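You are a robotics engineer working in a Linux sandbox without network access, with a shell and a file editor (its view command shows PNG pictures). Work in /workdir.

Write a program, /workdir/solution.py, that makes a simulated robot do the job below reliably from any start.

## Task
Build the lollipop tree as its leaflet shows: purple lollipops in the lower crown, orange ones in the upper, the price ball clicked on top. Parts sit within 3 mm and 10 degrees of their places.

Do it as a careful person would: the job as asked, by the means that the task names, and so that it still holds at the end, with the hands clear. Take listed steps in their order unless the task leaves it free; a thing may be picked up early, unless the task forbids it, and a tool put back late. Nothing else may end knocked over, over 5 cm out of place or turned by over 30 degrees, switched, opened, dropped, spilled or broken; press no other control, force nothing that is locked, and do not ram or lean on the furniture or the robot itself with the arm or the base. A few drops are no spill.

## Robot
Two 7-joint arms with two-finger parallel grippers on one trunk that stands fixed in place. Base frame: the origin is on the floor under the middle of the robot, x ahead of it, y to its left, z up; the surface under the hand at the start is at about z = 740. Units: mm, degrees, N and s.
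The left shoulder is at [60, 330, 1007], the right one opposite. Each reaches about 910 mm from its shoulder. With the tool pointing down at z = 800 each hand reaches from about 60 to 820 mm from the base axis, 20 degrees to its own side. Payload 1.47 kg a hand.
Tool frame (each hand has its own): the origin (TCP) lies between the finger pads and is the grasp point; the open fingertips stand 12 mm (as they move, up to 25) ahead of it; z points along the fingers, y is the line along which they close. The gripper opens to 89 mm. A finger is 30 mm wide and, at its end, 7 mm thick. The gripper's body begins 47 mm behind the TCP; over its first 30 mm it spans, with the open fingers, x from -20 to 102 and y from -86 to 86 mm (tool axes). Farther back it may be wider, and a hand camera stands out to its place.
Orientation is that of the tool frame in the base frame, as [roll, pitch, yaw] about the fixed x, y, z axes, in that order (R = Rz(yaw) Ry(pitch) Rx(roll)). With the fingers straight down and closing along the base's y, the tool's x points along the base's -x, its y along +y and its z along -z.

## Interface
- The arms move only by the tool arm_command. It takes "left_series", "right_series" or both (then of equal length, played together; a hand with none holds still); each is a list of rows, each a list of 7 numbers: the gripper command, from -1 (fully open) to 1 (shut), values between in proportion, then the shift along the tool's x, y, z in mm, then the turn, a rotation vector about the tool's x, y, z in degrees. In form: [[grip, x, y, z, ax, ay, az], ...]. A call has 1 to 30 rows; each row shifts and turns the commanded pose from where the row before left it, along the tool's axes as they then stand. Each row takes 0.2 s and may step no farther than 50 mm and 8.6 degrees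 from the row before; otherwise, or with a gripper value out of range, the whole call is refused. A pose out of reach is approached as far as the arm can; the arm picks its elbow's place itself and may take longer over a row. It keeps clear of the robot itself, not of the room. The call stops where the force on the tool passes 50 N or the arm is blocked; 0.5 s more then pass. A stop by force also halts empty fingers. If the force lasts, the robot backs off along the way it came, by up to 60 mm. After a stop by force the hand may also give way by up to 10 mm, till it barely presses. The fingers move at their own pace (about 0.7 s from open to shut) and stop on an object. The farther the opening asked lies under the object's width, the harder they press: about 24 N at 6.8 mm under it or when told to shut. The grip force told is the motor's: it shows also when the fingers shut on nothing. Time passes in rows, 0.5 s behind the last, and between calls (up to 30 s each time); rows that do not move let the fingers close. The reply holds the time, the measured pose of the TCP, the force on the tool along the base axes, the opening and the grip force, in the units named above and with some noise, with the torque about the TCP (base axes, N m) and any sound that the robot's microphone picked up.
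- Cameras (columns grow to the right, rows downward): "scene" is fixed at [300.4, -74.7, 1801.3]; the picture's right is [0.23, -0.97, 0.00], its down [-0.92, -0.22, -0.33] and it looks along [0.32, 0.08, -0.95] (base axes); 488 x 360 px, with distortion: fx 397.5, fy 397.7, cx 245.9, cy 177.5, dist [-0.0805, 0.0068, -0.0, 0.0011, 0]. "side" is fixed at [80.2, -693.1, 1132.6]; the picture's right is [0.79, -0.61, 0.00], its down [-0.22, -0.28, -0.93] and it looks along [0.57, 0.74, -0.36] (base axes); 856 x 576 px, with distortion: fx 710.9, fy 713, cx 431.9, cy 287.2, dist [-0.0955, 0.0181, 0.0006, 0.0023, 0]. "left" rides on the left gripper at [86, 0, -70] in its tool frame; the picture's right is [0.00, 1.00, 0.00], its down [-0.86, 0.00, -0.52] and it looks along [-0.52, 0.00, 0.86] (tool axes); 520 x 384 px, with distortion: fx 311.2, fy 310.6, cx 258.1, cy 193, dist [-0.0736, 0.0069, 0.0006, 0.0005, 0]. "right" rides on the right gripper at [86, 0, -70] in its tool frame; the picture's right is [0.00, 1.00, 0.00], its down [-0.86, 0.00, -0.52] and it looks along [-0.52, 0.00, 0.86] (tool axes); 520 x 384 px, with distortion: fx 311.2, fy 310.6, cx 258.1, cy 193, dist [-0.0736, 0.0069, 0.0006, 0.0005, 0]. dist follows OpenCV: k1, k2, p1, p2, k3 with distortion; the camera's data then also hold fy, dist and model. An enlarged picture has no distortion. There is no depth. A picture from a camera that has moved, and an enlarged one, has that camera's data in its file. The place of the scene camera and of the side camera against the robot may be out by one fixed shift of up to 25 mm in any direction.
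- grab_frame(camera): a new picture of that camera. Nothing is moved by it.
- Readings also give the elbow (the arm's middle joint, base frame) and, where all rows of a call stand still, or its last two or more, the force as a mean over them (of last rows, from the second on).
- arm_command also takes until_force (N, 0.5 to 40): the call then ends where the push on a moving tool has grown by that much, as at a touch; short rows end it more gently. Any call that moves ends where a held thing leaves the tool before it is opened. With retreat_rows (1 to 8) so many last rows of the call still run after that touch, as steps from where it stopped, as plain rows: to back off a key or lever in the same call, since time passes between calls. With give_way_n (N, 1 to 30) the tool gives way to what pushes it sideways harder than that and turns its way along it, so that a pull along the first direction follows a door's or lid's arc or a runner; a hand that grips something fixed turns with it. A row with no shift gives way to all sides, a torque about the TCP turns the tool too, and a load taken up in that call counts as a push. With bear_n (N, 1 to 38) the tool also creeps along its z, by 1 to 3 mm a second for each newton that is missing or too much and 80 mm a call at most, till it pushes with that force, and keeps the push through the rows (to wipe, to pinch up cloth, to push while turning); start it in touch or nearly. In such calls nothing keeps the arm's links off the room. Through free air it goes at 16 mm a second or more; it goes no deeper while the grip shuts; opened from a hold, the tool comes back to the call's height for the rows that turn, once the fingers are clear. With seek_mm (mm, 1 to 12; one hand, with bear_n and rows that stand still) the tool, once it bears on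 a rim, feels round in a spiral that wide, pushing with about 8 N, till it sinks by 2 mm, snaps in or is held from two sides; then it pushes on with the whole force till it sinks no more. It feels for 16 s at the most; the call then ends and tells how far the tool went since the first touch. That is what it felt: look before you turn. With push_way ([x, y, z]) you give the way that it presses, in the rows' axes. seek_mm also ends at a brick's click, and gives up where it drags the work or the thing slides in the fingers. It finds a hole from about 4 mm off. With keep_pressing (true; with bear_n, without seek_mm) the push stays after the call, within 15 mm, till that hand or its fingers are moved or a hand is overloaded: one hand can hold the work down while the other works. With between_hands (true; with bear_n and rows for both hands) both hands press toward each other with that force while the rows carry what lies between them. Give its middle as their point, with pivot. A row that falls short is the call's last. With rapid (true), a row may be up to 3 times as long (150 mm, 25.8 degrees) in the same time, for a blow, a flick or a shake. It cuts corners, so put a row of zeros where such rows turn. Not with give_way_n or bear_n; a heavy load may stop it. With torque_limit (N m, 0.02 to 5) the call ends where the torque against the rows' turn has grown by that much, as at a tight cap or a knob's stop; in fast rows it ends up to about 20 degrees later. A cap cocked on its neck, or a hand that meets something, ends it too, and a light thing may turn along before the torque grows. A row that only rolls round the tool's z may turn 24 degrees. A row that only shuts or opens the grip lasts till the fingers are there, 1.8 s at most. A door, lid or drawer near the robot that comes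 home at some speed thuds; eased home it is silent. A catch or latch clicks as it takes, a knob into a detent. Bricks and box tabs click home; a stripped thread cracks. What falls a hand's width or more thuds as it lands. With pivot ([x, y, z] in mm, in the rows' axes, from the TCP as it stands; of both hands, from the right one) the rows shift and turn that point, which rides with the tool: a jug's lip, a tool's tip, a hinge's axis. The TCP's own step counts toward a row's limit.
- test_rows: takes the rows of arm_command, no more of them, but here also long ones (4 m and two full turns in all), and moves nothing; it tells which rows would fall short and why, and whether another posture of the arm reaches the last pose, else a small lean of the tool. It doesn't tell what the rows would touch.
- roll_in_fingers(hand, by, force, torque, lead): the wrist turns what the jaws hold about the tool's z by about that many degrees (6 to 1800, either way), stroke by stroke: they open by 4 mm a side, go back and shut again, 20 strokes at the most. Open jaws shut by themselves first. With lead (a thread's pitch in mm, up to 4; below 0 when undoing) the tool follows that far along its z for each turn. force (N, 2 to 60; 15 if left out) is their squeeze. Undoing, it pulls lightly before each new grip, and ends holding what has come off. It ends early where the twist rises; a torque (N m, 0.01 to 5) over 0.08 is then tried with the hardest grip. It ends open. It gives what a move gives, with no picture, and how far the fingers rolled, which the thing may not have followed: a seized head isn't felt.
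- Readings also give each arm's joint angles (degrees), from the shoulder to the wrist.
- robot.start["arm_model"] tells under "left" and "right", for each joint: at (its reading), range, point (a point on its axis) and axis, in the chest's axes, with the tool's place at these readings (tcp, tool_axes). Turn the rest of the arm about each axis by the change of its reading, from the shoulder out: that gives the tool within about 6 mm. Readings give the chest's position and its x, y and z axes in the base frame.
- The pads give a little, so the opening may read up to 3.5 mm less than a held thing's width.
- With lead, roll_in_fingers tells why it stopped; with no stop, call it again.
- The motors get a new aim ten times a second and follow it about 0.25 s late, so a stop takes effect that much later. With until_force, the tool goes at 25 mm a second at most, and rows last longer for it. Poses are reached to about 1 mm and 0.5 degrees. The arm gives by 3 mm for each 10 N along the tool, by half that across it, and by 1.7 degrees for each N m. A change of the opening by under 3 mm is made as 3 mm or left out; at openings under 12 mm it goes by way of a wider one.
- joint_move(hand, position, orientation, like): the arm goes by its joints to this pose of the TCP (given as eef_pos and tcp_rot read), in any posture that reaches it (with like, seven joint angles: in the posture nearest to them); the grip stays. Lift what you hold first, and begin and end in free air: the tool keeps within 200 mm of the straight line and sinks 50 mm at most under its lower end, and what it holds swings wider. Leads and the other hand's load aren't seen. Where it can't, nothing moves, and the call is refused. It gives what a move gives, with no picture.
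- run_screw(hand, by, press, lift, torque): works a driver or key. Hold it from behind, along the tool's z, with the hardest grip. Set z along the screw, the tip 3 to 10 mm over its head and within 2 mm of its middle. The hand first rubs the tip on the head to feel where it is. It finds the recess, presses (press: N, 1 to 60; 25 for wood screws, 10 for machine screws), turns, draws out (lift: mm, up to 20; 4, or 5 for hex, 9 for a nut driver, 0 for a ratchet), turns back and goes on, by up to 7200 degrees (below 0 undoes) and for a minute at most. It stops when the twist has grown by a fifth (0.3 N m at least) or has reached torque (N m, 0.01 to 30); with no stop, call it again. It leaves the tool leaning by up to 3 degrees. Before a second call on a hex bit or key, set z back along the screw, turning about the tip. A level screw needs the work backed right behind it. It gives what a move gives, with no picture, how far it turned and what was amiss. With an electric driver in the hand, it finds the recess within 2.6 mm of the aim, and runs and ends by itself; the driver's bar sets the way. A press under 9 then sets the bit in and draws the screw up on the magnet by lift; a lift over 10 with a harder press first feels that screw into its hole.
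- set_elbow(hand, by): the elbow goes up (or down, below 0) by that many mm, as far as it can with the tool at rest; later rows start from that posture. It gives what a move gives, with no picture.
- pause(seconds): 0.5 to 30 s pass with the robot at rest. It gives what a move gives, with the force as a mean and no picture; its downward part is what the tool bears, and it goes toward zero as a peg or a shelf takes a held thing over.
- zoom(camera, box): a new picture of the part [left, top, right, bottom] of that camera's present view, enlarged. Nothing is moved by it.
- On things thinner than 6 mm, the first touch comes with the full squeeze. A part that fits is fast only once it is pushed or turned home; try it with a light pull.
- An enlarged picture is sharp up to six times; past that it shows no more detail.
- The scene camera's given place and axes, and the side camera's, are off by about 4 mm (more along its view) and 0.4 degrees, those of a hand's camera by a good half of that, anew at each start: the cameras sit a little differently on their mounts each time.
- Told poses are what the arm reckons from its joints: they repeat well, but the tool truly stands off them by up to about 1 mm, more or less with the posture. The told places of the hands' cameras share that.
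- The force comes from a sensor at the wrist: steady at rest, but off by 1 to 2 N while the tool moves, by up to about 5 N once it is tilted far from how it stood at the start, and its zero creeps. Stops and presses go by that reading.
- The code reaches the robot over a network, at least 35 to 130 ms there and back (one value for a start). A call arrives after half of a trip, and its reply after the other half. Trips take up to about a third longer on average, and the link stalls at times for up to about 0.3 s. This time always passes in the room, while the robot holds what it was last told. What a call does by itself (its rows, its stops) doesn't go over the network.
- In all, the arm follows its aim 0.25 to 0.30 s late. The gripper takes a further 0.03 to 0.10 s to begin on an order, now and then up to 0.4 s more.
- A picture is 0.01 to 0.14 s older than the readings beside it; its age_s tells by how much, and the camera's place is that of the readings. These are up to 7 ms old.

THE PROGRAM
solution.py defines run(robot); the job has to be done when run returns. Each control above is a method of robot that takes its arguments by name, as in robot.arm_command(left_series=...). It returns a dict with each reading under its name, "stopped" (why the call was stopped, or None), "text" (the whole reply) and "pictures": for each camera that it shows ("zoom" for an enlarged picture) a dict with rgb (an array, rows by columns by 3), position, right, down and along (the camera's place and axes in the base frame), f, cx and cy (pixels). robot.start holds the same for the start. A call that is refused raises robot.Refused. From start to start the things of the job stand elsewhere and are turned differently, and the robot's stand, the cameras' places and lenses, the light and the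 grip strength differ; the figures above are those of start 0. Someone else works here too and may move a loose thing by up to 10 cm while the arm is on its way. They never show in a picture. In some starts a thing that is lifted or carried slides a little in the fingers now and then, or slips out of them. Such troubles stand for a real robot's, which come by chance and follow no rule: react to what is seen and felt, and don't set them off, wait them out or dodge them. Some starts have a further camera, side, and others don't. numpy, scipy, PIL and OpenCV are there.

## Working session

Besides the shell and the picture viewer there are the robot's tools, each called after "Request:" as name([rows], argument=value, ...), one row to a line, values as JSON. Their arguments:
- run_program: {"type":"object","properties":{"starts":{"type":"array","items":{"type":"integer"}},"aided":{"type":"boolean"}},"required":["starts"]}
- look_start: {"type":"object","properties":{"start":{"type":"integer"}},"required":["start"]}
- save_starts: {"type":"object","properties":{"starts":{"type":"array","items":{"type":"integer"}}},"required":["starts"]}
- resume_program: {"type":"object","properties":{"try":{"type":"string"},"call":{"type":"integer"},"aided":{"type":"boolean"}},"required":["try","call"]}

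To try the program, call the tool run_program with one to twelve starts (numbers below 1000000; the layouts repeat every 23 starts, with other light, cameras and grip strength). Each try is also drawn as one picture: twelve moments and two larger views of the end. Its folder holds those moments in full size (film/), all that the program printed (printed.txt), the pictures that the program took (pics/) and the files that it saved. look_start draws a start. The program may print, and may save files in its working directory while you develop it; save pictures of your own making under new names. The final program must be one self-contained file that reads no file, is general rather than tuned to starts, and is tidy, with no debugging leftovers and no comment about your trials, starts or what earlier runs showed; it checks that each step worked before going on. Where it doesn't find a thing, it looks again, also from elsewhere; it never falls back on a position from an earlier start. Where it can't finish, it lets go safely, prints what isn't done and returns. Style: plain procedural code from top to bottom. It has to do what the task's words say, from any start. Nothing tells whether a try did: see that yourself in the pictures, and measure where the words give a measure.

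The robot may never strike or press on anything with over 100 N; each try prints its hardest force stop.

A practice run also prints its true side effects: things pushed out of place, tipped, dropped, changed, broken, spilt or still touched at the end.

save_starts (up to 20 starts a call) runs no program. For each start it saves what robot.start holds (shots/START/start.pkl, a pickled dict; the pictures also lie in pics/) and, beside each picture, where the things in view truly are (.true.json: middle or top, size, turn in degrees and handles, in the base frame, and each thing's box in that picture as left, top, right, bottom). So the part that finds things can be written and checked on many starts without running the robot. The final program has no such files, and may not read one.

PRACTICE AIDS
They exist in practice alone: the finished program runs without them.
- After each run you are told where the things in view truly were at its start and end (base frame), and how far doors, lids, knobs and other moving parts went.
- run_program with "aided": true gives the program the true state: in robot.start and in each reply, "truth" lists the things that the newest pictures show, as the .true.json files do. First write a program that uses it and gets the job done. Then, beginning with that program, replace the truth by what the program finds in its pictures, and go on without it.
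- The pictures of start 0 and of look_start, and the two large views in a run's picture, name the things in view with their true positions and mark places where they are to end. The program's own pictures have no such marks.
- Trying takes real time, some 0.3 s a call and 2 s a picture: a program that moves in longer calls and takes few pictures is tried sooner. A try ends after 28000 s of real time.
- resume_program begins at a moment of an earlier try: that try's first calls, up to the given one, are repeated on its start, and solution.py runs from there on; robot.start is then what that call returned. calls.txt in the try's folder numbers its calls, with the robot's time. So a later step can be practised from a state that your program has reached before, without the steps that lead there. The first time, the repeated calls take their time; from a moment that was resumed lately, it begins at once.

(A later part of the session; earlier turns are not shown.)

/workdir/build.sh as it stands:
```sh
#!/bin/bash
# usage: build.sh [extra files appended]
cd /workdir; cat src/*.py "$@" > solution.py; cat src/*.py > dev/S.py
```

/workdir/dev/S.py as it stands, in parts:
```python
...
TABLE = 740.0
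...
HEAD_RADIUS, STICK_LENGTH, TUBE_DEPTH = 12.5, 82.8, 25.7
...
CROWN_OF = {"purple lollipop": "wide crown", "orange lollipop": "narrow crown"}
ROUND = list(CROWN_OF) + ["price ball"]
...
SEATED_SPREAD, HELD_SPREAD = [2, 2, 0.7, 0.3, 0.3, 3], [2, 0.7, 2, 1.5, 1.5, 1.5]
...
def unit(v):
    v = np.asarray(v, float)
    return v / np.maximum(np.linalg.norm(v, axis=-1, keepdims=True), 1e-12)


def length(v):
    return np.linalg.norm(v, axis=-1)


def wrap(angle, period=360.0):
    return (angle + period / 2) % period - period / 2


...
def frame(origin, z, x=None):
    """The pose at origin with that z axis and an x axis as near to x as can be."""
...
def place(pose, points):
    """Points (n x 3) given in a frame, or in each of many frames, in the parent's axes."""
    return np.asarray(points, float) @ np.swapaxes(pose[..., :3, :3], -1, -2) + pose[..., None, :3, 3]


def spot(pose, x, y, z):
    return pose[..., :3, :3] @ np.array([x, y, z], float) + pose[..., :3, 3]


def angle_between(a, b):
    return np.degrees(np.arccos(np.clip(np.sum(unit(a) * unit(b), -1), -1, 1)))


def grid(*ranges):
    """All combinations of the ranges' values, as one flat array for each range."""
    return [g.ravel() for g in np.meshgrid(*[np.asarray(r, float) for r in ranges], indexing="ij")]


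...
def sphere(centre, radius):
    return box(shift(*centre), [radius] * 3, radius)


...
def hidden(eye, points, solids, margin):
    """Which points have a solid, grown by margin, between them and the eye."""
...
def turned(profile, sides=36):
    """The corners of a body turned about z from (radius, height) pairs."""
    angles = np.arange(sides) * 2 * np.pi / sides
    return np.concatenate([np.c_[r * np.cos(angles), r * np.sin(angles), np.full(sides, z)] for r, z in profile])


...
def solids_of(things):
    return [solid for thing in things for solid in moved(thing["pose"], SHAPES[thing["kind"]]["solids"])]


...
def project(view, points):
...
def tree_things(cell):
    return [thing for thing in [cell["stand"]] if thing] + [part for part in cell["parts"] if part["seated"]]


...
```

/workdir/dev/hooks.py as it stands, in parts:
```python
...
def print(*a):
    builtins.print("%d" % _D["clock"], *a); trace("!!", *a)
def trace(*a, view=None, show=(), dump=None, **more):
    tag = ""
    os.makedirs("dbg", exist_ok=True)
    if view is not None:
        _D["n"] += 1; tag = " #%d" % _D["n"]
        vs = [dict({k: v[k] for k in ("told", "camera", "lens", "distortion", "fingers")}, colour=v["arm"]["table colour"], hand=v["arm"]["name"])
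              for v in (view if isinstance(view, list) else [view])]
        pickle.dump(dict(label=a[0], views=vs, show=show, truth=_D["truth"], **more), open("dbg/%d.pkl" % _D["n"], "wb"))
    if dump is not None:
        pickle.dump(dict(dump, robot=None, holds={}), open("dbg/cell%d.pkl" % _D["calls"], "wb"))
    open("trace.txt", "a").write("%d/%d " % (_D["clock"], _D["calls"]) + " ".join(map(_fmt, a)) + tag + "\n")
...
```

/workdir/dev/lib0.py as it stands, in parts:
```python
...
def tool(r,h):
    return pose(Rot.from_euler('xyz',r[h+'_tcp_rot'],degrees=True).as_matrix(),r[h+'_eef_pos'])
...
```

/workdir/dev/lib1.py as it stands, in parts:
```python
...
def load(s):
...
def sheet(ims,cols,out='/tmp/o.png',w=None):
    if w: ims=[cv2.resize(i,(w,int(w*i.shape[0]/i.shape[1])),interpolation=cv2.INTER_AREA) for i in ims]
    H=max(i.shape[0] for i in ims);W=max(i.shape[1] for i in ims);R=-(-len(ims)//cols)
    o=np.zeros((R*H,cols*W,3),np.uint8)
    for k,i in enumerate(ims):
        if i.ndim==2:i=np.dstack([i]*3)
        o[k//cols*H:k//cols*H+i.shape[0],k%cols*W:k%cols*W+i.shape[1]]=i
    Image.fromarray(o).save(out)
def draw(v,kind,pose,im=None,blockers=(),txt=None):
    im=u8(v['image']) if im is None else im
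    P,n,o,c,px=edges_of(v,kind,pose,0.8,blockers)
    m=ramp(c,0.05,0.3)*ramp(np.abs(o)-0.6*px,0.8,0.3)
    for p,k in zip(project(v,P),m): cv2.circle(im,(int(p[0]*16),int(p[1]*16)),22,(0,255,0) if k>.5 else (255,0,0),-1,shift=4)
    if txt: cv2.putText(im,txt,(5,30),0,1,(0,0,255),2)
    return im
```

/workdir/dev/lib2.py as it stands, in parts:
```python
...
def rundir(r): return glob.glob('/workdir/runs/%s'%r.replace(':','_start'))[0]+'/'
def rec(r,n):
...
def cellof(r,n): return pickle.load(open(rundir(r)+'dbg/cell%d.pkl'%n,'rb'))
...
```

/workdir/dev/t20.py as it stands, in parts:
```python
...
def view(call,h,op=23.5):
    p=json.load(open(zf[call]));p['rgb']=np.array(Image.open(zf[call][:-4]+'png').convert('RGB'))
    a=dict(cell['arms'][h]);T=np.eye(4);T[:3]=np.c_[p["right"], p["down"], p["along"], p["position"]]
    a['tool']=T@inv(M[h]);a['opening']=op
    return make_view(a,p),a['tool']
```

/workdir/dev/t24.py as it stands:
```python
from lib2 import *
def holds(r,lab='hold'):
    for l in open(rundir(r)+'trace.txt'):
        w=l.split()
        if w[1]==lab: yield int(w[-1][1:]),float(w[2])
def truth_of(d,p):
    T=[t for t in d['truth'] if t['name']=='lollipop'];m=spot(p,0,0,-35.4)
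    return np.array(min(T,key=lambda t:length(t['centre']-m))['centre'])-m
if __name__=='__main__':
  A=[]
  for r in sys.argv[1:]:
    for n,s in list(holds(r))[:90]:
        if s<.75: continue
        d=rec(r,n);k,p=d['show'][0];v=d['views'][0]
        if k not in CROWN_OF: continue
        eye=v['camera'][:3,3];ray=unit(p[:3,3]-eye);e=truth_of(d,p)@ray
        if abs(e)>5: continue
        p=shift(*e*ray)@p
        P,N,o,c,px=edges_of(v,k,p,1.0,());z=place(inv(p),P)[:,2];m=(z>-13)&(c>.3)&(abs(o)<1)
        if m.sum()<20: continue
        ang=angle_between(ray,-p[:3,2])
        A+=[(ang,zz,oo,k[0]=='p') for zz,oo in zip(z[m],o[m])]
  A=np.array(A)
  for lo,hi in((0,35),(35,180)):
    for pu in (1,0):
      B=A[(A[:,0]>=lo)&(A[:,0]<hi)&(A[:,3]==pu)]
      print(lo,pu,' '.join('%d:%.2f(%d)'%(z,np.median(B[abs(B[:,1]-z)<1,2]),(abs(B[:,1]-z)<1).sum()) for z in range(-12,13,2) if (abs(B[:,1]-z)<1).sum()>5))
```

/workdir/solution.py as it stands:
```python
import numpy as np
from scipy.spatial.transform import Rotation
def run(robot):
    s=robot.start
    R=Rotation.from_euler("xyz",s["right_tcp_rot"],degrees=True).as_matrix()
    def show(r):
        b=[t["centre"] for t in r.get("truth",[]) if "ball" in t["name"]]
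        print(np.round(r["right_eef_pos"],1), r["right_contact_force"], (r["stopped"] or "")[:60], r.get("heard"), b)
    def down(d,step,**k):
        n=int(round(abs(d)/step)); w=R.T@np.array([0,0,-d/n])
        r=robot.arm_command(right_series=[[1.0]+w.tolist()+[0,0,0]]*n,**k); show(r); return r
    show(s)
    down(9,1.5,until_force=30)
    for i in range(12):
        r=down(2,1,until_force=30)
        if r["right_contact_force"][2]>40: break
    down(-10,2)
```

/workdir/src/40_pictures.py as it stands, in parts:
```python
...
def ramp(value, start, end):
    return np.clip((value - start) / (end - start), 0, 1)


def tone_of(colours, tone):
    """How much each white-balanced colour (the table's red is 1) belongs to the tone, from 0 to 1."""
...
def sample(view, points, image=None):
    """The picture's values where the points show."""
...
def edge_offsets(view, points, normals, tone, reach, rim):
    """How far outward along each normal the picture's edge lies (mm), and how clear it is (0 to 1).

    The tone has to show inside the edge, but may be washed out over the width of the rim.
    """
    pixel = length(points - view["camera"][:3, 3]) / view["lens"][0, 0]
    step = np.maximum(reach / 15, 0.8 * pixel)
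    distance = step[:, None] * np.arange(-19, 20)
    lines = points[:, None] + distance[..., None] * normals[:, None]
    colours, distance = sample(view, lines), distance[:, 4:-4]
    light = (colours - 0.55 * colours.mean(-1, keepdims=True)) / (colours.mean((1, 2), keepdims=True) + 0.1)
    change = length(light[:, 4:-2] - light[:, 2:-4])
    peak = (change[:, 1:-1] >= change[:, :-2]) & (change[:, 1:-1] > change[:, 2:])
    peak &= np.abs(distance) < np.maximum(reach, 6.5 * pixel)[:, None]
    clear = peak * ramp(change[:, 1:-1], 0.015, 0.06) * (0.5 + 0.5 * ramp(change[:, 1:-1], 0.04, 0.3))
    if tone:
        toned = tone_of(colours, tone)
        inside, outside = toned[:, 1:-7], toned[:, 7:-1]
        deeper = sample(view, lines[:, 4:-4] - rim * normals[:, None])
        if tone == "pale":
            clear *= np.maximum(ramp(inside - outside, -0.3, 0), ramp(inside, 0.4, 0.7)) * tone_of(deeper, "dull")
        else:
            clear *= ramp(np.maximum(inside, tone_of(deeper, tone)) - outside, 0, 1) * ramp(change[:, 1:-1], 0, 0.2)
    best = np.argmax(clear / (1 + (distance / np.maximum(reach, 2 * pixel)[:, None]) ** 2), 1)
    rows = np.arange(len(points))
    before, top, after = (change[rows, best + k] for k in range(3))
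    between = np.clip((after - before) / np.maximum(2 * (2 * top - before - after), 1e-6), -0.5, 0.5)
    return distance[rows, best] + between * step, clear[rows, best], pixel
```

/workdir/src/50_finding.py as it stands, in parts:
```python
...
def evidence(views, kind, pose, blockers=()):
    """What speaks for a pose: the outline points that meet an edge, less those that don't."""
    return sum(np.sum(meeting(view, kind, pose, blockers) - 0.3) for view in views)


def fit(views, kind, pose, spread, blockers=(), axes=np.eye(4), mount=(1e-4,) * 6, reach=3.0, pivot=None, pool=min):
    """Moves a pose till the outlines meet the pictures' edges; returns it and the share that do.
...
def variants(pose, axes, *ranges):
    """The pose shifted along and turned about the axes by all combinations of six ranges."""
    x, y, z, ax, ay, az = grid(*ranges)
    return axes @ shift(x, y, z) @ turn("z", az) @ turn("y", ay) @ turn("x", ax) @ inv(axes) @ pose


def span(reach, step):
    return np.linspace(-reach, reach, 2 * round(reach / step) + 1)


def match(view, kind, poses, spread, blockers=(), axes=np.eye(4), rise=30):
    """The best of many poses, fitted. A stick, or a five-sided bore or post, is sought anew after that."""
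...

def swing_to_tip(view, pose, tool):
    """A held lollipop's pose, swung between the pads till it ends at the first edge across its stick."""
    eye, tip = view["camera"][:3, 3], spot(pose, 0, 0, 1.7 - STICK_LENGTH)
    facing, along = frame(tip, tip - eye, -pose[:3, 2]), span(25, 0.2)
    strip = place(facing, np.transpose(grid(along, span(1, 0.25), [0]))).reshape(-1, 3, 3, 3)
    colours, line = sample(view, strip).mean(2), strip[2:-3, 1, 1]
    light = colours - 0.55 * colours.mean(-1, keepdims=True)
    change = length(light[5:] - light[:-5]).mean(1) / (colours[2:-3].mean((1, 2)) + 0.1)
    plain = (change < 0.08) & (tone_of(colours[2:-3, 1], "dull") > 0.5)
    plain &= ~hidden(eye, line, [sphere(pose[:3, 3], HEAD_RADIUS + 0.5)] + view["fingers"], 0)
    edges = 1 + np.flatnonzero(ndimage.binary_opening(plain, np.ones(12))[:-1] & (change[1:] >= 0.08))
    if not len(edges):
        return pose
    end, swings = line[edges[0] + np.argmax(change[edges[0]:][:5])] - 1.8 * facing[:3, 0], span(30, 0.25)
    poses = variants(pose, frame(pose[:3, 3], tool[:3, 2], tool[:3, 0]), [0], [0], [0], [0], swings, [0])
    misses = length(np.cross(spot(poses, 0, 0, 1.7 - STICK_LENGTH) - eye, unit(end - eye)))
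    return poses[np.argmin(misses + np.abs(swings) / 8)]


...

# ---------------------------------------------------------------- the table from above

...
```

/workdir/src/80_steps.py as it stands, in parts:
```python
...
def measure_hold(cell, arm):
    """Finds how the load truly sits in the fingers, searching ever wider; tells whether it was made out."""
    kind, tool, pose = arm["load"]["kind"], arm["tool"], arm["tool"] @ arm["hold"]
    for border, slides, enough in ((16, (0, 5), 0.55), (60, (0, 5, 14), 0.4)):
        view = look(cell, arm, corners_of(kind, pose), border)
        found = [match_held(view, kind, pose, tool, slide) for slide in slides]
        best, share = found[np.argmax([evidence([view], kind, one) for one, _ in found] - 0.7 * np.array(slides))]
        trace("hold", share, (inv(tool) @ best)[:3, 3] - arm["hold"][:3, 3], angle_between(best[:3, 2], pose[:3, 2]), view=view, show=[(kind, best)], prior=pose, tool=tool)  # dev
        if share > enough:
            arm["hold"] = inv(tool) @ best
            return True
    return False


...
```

Request:
resume_program(try="012_start3", call=188, aided=true)

```text
start 3: the program ran to its end; ended at 252 s after 14 calls; force stops 0; side effects: lolly topper is still touched; picture: runs/013_start3/film.png
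truly, at the start (base frame, mm): black tree stand middle [625.0, 160.0, 817.0], turned -90.0 degrees; wide crown middle [388.0, 427.0, 761.0], turned 162.0 degrees; lollipop middle [681.0, 435.0, 748.0], turned 70.0 degrees; lollipop middle [811.0, 425.0, 748.0], turned -14.0 degrees; lollipop middle [647.0, 605.0, 748.0], turned -16.0 degrees; lollipop middle [458.0, 6.0, 748.0], turned 91.0 degrees; lollipop middle [487.0, -239.0, 748.0], turned 167.0 degrees; narrow crown middle [751.0, 141.0, 761.0], turned -165.0 degrees; lollipop middle [501.0, 608.0, 748.0], turned -121.0 degrees; lollipop middle [673.0, 5.0, 748.0], turned 170.0 degrees; lollipop middle [699.0, 316.0, 748.0], turned -152.0 degrees; lollipop middle [498.0, 177.0, 748.0], turned -113.0 degrees; lollipop middle [424.0, -125.0, 748.0], turned 135.0 degrees; white spacer middle [884.0, 478.0, 755.0], turned 7.0 degrees; red price ball middle [854.0, -129.0, 757.0], turned -53.0 degrees; wooden lollipop rack middle [590.0, -85.0, 756.0], turned -90.0 degrees
truly, at the end (base frame, mm): black tree stand middle [625.0, 160.0, 817.0], turned -90.0 degrees; wide crown middle [620.0, 159.0, 781.0], turned -162.0 degrees; lollipop middle [681.0, 435.0, 748.0], turned 70.0 degrees; lollipop middle [811.0, 425.0, 748.0], turned -14.0 degrees; lollipop middle [647.0, 605.0, 748.0], turned -16.0 degrees; lollipop middle [458.0, 6.0, 748.0], turned 91.0 degrees; lollipop middle [487.0, -239.0, 748.0], turned 167.0 degrees; narrow crown middle [622.0, 161.0, 853.0], turned -17.0 degrees; lollipop middle [501.0, 608.0, 748.0], turned -121.0 degrees; lollipop middle [673.0, 5.0, 748.0], turned 170.0 degrees; lollipop middle [699.0, 316.0, 748.0], turned -152.0 degrees; lollipop middle [498.0, 177.0, 748.0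], turned -113.0 degrees; lollipop middle [424.0, -125.0, 748.0], turned 135.0 degrees; white spacer middle [625.0, 160.0, 817.0], turned -94.0 degrees; red price ball middle [625.0, 160.0, 906.0], turned -95.0 degrees; wooden lollipop rack middle [590.0, -85.0, 756.0], turned -90.0 degrees
[628.4 144.2 937.6] [1.0, 1.1, -0.5]  None [[625.0, 159.0, 924.0]]
[628.7 144.6 928.7] [1.8, 2.2, -0.7]  None [[625.0, 160.0, 915.0]]
[628.4 144.8 927.2] [2.4, 2.8, 0.7]  None [[625.0, 160.0, 914.0]]
[628.3 144.6 924.2] [3.1, 4.0, -0.4]  None [[625.0, 160.0, 911.0]]
[628.3 144.8 922.7] [2.9, 3.5, 0.1]  None [[625.0, 160.0, 909.0]]
[628.3 144.8 921.5] [2.9, 3.3, 0.8]  None [[625.0, 160.0, 908.0]]
[628.3 144.8 921.1] [2.2, 2.9, 3.2]  None [[625.0, 160.0, 907.0]]
[628.3 144.7 921. ] [1.6, 1.9, 5.8]  None [[625.0, 160.0, 907.0]]
[628.5 144.5 921. ] [0.8, 1.1, 8.2]  None [[625.0, 160.0, 907.0]]
[628.6 144.5 920.9] [0.2, 0.4, 10.3]  None [[625.0, 160.0, 907.0]]
[628.8 144.7 920.8] [-0.3, -0.2, 12.6]  None [[625.0, 160.0, 907.0]]
[629.  144.7 920.7] [-1.3, -1.4, 15.1]  None [[625.0, 160.0, 907.0]]
[628.6 145.1 919.5] [-2.2, -1.5, 16.5]  snap [[625.0, 160.0, 906.0]]
[628.6 145.1 919.4] [-0.5, -0.5, 17.9]  None [[625.0, 160.0, 906.0]]
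[628.5 145.2 919.5] [3.2, 3.2, 6.3]  None [[625.0, 160.0, 906.0]]
```

```bash
cd /workdir && ./build.sh && cd dev && awk -F/ '$1>=271 && $1<=330' ../runs/012_start1/trace.txt | grep -v anchor | cut -c1-150 | head -50; python3 lib2.py 012:1 79 012:3 108 109 012:1 501 230 012:0 210
```

```text
271/209  seat seen 0.97 [-0.1 -0.2 -1.0] 3.15 #72
271/211  TRUTH [631.0 -58.0 805.0] 39 off [0.1 -0.6 -0.8]
271/211 PLAN purple lollipop r c2.2 at [ 730 -163] w24/36 a-68 sk-0 o[ 8. 17.] roll-0
282/216 confirm purple lollipop 0.97 [1.2 2.0 0.0] #73
282/216 pick r c1.5 at [ 731 -161] w24/36 a-68 sk-0 o[ 8. 17.] roll-0
292/222 hold 0.90 [1.6 0.2 -2.5] 0.26 #74
292/222 seat 0.34 [55.7 51.5 -6.5 71.8 -62.7 73.9 81.0]
297/226 hold 0.92 [0.5 0.3 -0.6] 0.32 #75
297/228  sight 0.90 [0.1 0.1 0.2] 0.02 0.02 #78
297/228  miss [-2.0 0.4 30.0] 30.10
299/230 hold 0.84 [0.6 0.2 -0.9] 4.99 #79
299/232  sight 0.91 [0.4 -0.1 -0.0] 0.36 0.36 #84
299/232  miss [-7.1 0.7 1.5] 7.27
301/234 hold 0.97 [-0.6 -0.0 1.0] 4.96 #85
301/236  sight 0.98 [0.0 0.0 -0.1] 0.05 0.05 #88
301/236  miss [7.9 -0.8 -0.4] 7.93
302/238 hold 0.85 [-0.5 0.2 -1.3] 5.09 #89
302/240  sight 0.88 [-0.0 0.3 -0.1] 0.22 0.23 #94
302/240  miss [-7.0 0.3 0.9] 7.11
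304/242 hold 0.93 [1.2 -0.1 -0.1] 0.38 #95
304/244  sight 0.90 [0.0 -0.1 -0.0] 0.07 0.07 #98
304/244  miss [-0.2 0.0 0.1] 0.24
311/246  pushed [-0.6 -0.3 -6.4] [-0.5 -0.2 -0.3]
312/248 hold 0.94 [-0.3 0.1 0.7] 4.25 #99
312/248  out -7.14
315/249 seat 0.32 [60.6 53.2 -15.2 70.1 -54.6 71.6 78.0]
316/251 hold 0.86 [-0.3 -0.2 0.1] 1.25 #100
316/253  sight 0.84 [-0.4 0.2 -0.2] 0.06 0.06 #103
316/253  miss [6.1 -1.5 28.2] 29.12
319/255 hold 0.86 [0.7 0.1 -0.3] 4.47 #104
319/257  sight 0.82 [0.3 -0.1 0.0] 0.22 0.22 #109
319/257  miss [-7.8 0.6 1.3] 7.91
320/259 hold 0.88 [-0.1 0.2 -0.2] 1.39 #110
320/261  sight 0.87 [0.2 -0.2 0.2] 0.06 0.01 #113
320/261  miss [-2.0 -0.1 -0.2] 2.05
321/263 hold 0.89 [-0.0 -0.1 -0.0] 0.48 #114
321/265  sight 0.90 [0.2 0.1 0.0] 0.12 0.12 #117
321/265  miss [-0.1 0.7 -0.1] 1.09
329/267  pushed [1.7 -0.4 -5.5] [-3.0 1.1 -0.3]
330/269 hold 0.97 [0.1 -0.4 0.1] 3.70 #118
330/269  out -5.50
```

View /tmp/o.png

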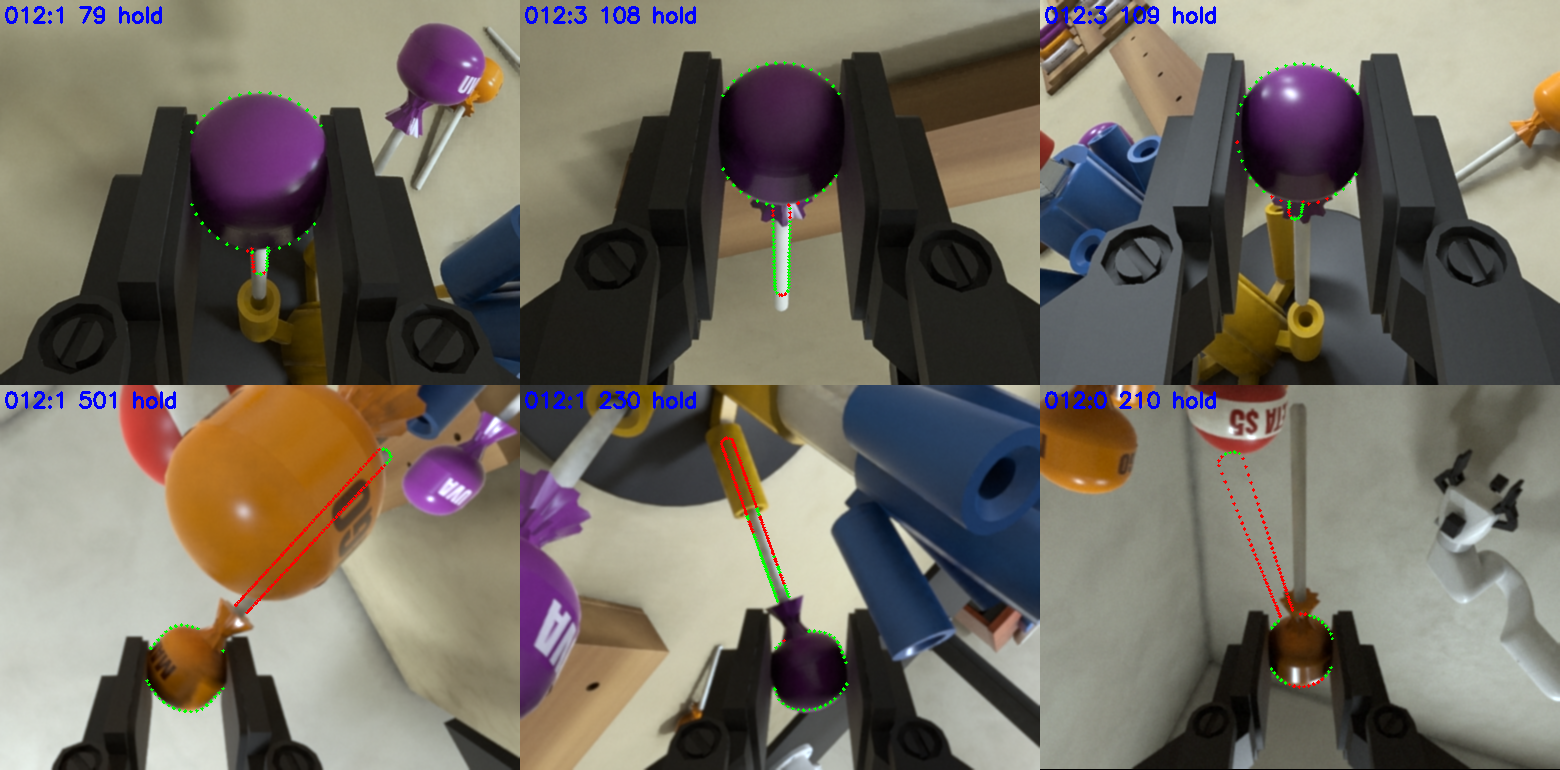

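```bash
cd /workdir && python3 - <<'E'
import re
p='src/50_finding.py';s=open(p).read()
a=s.index('def swing_to_tip');b=s.index('# ---------------------------------------------------------------- the table from above')
s=s[:a]+'''def swings_to_edges(view, pose, tool):
    """A held lollipop's poses, swung between the pads till it ends at each edge that crosses its stick."""
    eye, tip = view["camera"][:3, 3], spot(pose, 0, 0, 1.7 - STICK_LENGTH)
    facing, along, swings = frame(tip, tip - eye, -pose[:3, 2]), span(25, 0.2), span(30, 0.25)
    strip = place(facing, np.transpose(grid(along, span(1, 0.25), [0]))).reshape(-1, 3, 3, 3)
    colours, line = sample(view, strip).mean(2), strip[2:-3, 1, 1]
    light = colours - 0.55 * colours.mean(-1, keepdims=True)
    change = length(light[5:] - light[:-5]).mean(1) / (colours[2:-3].mean((1, 2)) + 0.1)
    on_stick = tone_of(colours[2:-3, 1], "dull") > 0.5
    on_stick &= ~hidden(eye, line, [sphere(pose[:3, 3], HEAD_RADIUS + 0.5)] + view["fingers"], 0)
    edges = (change == ndimage.maximum_filter1d(change, 15)) & (change > 0.05)
    edges &= np.roll(ndimage.binary_opening(on_stick, np.ones(8)), 5)
    poses = variants(pose, frame(pose[:3, 3], tool[:3, 2], tool[:3, 0]), [0], [0], [0], [0], swings, [0])
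    rays = unit(line[edges] - 1.8 * facing[:3, 0] - eye)
    misses = length(np.cross(spot(poses, 0, 0, 1.7 - STICK_LENGTH) - eye, rays[:, None]))
    return poses[np.argmin(misses + np.abs(swings) / 8, 1)]


def match_held(view, kind, pose, tool, slides, blockers):
    """The pose and the share of a part in the fingers, where it may have slid that far and swung."""
    eye, found = view["camera"][:3, 3], []
    sight = frame(spot(tool, 0, 0, 17), spot(tool, 0, 0, 17) - eye, tool[:3, 0])
    if kind in ROUND:
        pose = frame(pose[:3, 3], pose[:3, 2], eye - pose[:3, 3])
    for slide in slides:
        swings = span(4 * slide * (kind not in CROWN_OF or slide > 6), 3)
        poses = variants(pose, sight, span(slide, 1), [0], [0], [0], swings, span(slide * (kind not in ROUND), 3))
        found.append(match(view, kind, poses, HELD_SPREAD, blockers, tool, rise=0))

    def merit(entry):
        change = length(entry[0][:3, 3] - pose[:3, 3]) + angle_between(entry[0][:3, 2], pose[:3, 2])
        return evidence([view], kind, entry[0], blockers) - 1.5 * np.sqrt(change)

    for _ in range(2 * (kind in CROWN_OF)):
        found += [fit([view], kind, swung, HELD_SPREAD, blockers, tool, reach=1.5)
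                  for swung in swings_to_edges(view, max(found, key=merit)[0], tool)]
    return max(found, key=merit)


'''+s[b:]
open(p,'w').write(s)
p='src/40_pictures.py';s=open(p).read()
s=s.replace('''            clear *= np.maximum(ramp(inside - outside, -0.3, 0), ramp(inside, 0.4, 0.7)) * tone_of(deeper, "dull")
''','''            no_shadow = ramp(inside - outside, -0.3, 0) + ramp(inside, 0.4, 0.7) + (points[:, 2:] > TABLE + 40)
            clear *= np.minimum(no_shadow, 1) * tone_of(deeper, "dull")
''')
open(p,'w').write(s)
p='src/80_steps.py';s=open(p).read()
s=s.replace('''        found = [match_held(view, kind, pose, tool, slide) for slide in slides]
        best, share = found[np.argmax([evidence([view], kind, one) for one, _ in found] - 0.7 * np.array(slides))]
''','''        best, share = match_held(view, kind, pose, tool, slides, solids_of(tree_things(cell)))
''')
open(p,'w').write(s)
E
./build.sh; cat > dev/t25.py <<'E'
from t24 import *
import time
# chain the holds of each grip as the program would; report jumps
ims=[]
for r in sys.argv[1:]:
    hold=None;line=''
    for l in open(rundir(r)+'trace.txt'):
        w=l.split()
        if w[1]=='PLAN': c=cellof(r,int(w[0].split('/')[1]));bl=solids_of(tree_things(c))
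        if w[1]=='pick':
            hold=None
            if line: print(line)
            line=''
        if w[1]!='hold': continue
        n=int(w[-1][1:]);d=rec(r,n);k=d['show'][0][0];v=d['views'][0];tool=d['tool']
        if k not in CROWN_OF: continue
        if hold is None: hold=inv(tool)@d['prior'];line=r+' #%d'%n;cnt=0
        cnt+=1
        if cnt>12: continue
        p,s=match_held(v,k,tool@hold,tool,(0,5),bl)
        H=inv(tool)@p;j=length((H-hold)@[0,0,-82,1]);e=truth_of(d,p);ray=unit(p[:3,3]-v['camera'][:3,3])
        lat=length(e-ray*(e@ray))
        line+=' %d/%.0f'%(s*100,j)+('(T%.1f)'%lat if lat>1.8 else '')+('#%d'%n if (j>3 and cnt>1) or s<.6 else '')
        if (j>3 and cnt>1) or s<.6: ims.append(draw(v,k,p,u8(v['image']),bl,txt=r+' %d'%n))
        if s>.55: hold=H
    print(line)
sheet(ims[:16],4,w=400)
E
cd dev; time python3 t25.py 012:0 012:1 012:3
```

```text
012:0 #59 97/5 98/1 96/1 95/0
012:0 #75 92/6 95/2 98/0 97/1
012:0 #89 97/2 95/1 98/1 93/0
012:0 #107 100/3
012:0 #112 97/5 97/1 94/0 98/1
012:0 #126 98/4 95/1 97/1 94/0 97/1 96/1 96/1 97/1 97/1 96/1 95/1 92/3
012:0 #167 99/1 96/1 96/1 93/0
012:0 #181 90/1 85/1 91/1 89/0
012:0 #195 83/0 90/2 92/2 83/1
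012:0 #209 98/1 94/1 94/1
012:1 #59 88/13 92/1 91/1 92/0 88/0
012:1 #74 90/1 98/1 97/0 96/0 97/1 95/1 96/0 94/0 96/0 96/0 98/1 66/11(T4.5)#118
012:1 #180 91/1 90/1 95/0 95/0 95/1
012:1 #198 98/2 97/1 97/0 97/1 81/1
012:1 #215 99/3
012:1 #220 97/5 87/1 89/1(T2.0) 75/0(T2.5) 72/0(T2.5)
012:1 #237 93/2 88/2 91/1 88/0 91/0 80/1 86/1
012:1 #257 85/1 92/2 93/1 87/1
012:1 #271 96/1 92/1 93/1 83/5#280 89/1 89/3 95/2 74/10(T2.1)#290 93/7#291 96/3#292 94/0(T1.8) 92/0
012:1 #326 92/1 95/1 93/1 93/0(T1.8) 87/5#339 90/0 95/5#341 94/0 89/5#349 93/2 93/3 95/0
012:1 #382 90/10(T4.1) 92/10#383 93/1 88/1 90/5#392 95/4#393 93/1 88/0 94/0 94/1 96/1 89/3#411
012:1 #433 86/1 92/0 94/0 88/0
012:1 #447 94/1 94/1 95/0 93/1(T2.0)
012:1 #461 96/1 92/1 92/0 92/1 82/10(T3.1)#474
012:1 #479 82/1 81/2(T2.0) 92/0(T2.1) 98/0(T2.0) 97/1(T2.0) 93/1(T2.4) 73/1(T2.8) 70/0(T2.8) 80/0(T2.2) 79/0(T2.9) 83/1 82/0
012:3 #58 98/1 97/1 98/0 94/1
012:3 #72 97/1 96/1 96/0 98/0 93/1
012:3 #89 99/3
012:3 #94 94/5 97/1 96/1 90/0
012:3 #108 86/6 91/1 94/1 92/1 90/0
012:3 #130 89/1 95/2 89/2 88/1 87/0
012:3 #145 67/1 96/1 94/1 93/0
012:3 #159 93/6 89/1 91/2 90/0
012:3 #173 93/2 88/1 90/1 83/1
012:3 #189 89/0 88/1 89/1 84/0
012:3 #203 91/0 83/1 89/0 67/14(T3.5)#216
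012:3 #222 91/3
012:3 #227 92/0 81/0 89/0 65/12(T3.0)#236
real	0m48.029s
user	0m47.788s
sys	0m0.308s
```

View /tmp/o.png

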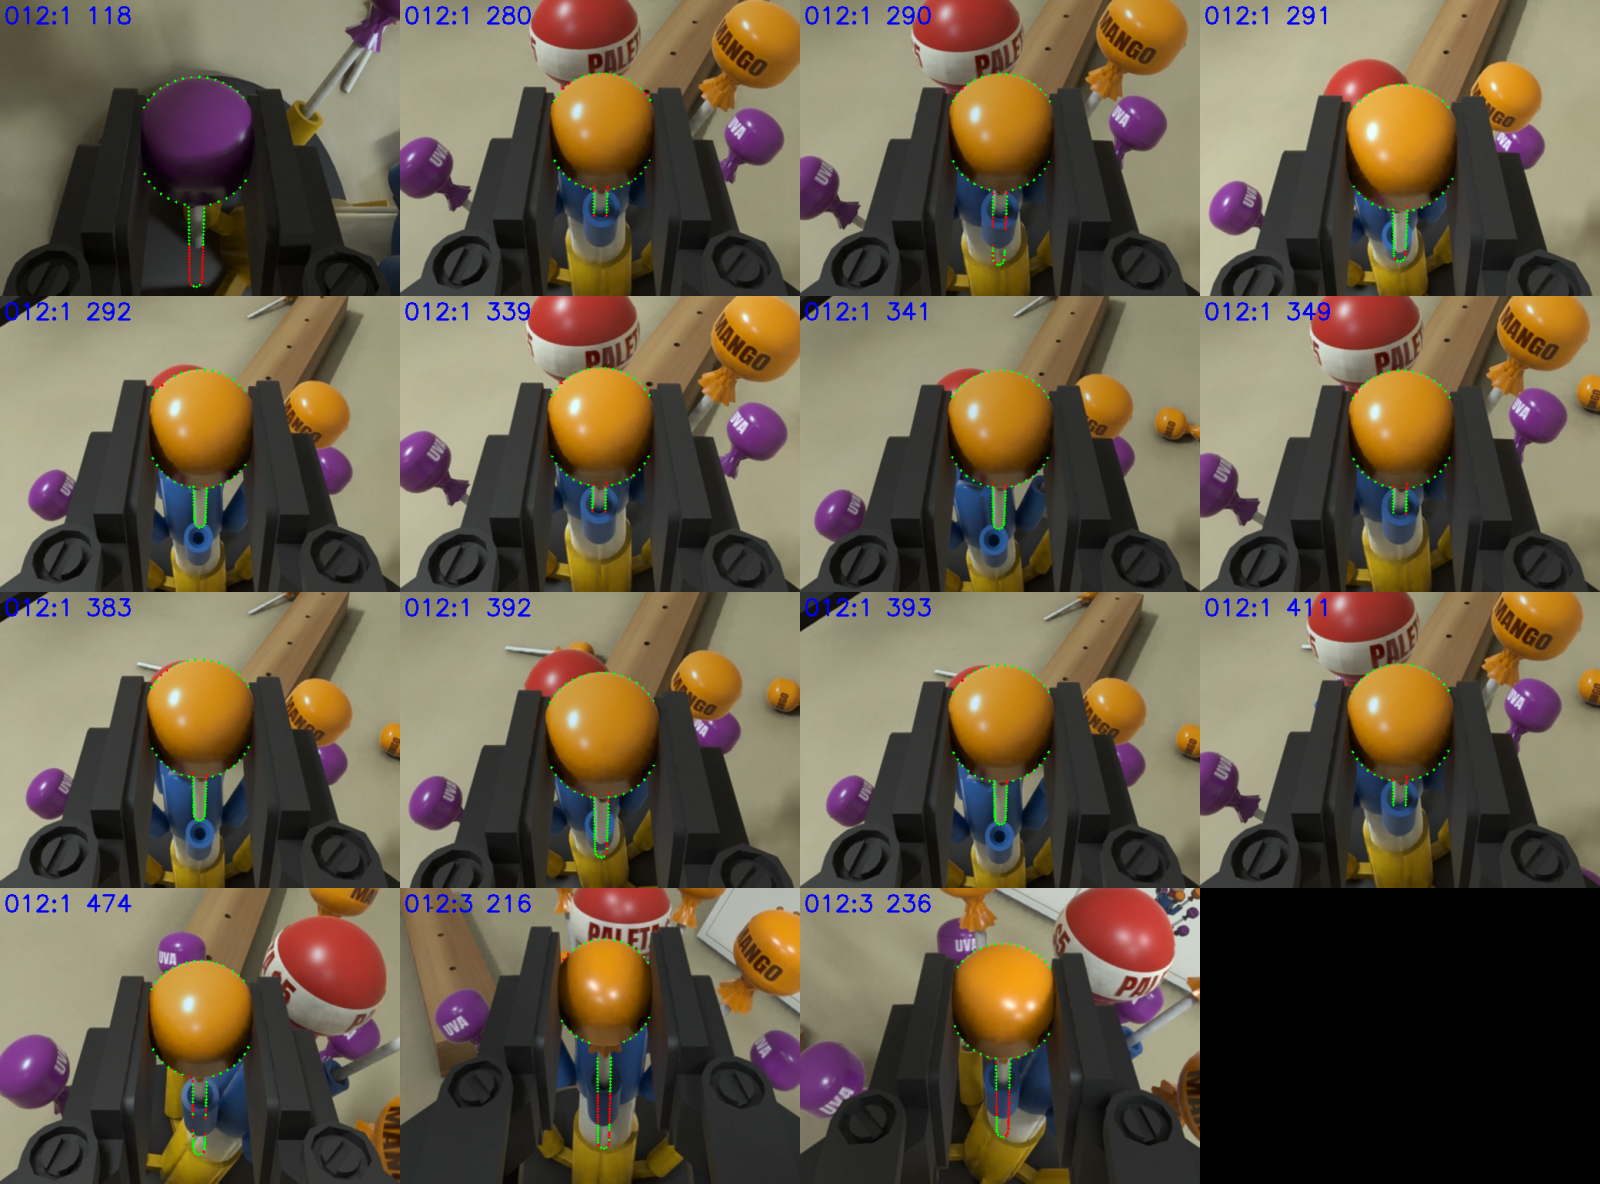

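```bash
cd /workdir/dev && cat > t26.py <<'E'
from t24 import *
def spacer_recs(r):
    for l in open(rundir(r)+'trace.txt'):
        w=l.split()
        if w[1] in('hold','confirm'):
            n=int(w[-1][1:]);d=pickle.load(open(rundir(r)+'dbg/%d.pkl'%n,'rb'))
            if d['show'][0][0]=='spacer': yield n,w[1]
if __name__=='__main__':
  ims=[]
  for r in ['012:0','012:1','012:2','012:3']:
    out=r
    for i,(n,lab) in enumerate(spacer_recs(r)):
        d=rec(r,n);p=d['show'][0][1];v=d['views'][0]
        T=[t for t in d['truth'] if 'spacer' in t['name']]
        yaw=np.degrees(np.arctan2(p[1,0],p[0,0]))
        out+=' %s%d:%.1f'%(lab[0],n,wrap(yaw-T[0]['yaw'],36)) if T else ''
        if i in(0,1,3):
            c=project(v,spot(p,0,0,30)[None])[0];rad=16*v['lens'][0,0]/length(spot(p,0,0,30)-v['camera'][:3,3])
            k=200/rad;M=np.array([[k,0,200-k*c[0]],[0,k,200-k*c[1]]])
            im=cv2.warpAffine(v['image'],M,(400,400),flags=cv2.INTER_CUBIC)
            im=np.ascontiguousarray(np.clip(im[...,::-1]/np.percentile(im,99.5)*255,0,255).astype(np.uint8))
            for q in project(v,place(p,turned([(10.9,30)],5))): cv2.circle(im,tuple(int(x) for x in M@np.r_[q,1]),2,(0,0,255),-1)
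            for q in project(v,place(p,turned([(12.5,30)],24))): cv2.circle(im,tuple(int(x) for x in M@np.r_[q,1]),1,(0,255,0),-1)
            cv2.putText(im,'%s %d'%(r,n),(4,22),0,.7,(0,0,255),2);ims.append(im)
    print(out)
  sheet(ims,4)
E
python3 t26.py
```

```text
012:0 c15:-1.5 h16:-0.6 h17:-0.9 h21:-0.4 h25:-0.8
012:1 c16:-1.2 h17:-0.8 h18:0.2 h22:0.8 h26:-4.1
012:2 c15:2.3 h16:2.2 h17:6.7 h18:7.0 h22:7.0 h26:6.9 h27:7.3 h31:6.9 h35:7.1 h36:7.3 h40:-2.1 h44:-2.0 h45:-1.8 h49:6.2 h53:6.5 h57:6.5 h61:6.3 h65:7.3 h66:6.7 h70:7.2 h74:-2.7 h75:1.3 h76:1.2 h80:1.1 h84:-2.4 h88:-1.4 h92:-0.8 h96:-0.4 h97:-1.0 h101:0.1 h105:-0.6 c106:3.2 c107:2.2 h108:2.3 h109:3.1 h113:2.8 h117:3.3
012:3 c15:0.6 h16:0.2 h17:3.9 h21:3.7 h25:3.7
```

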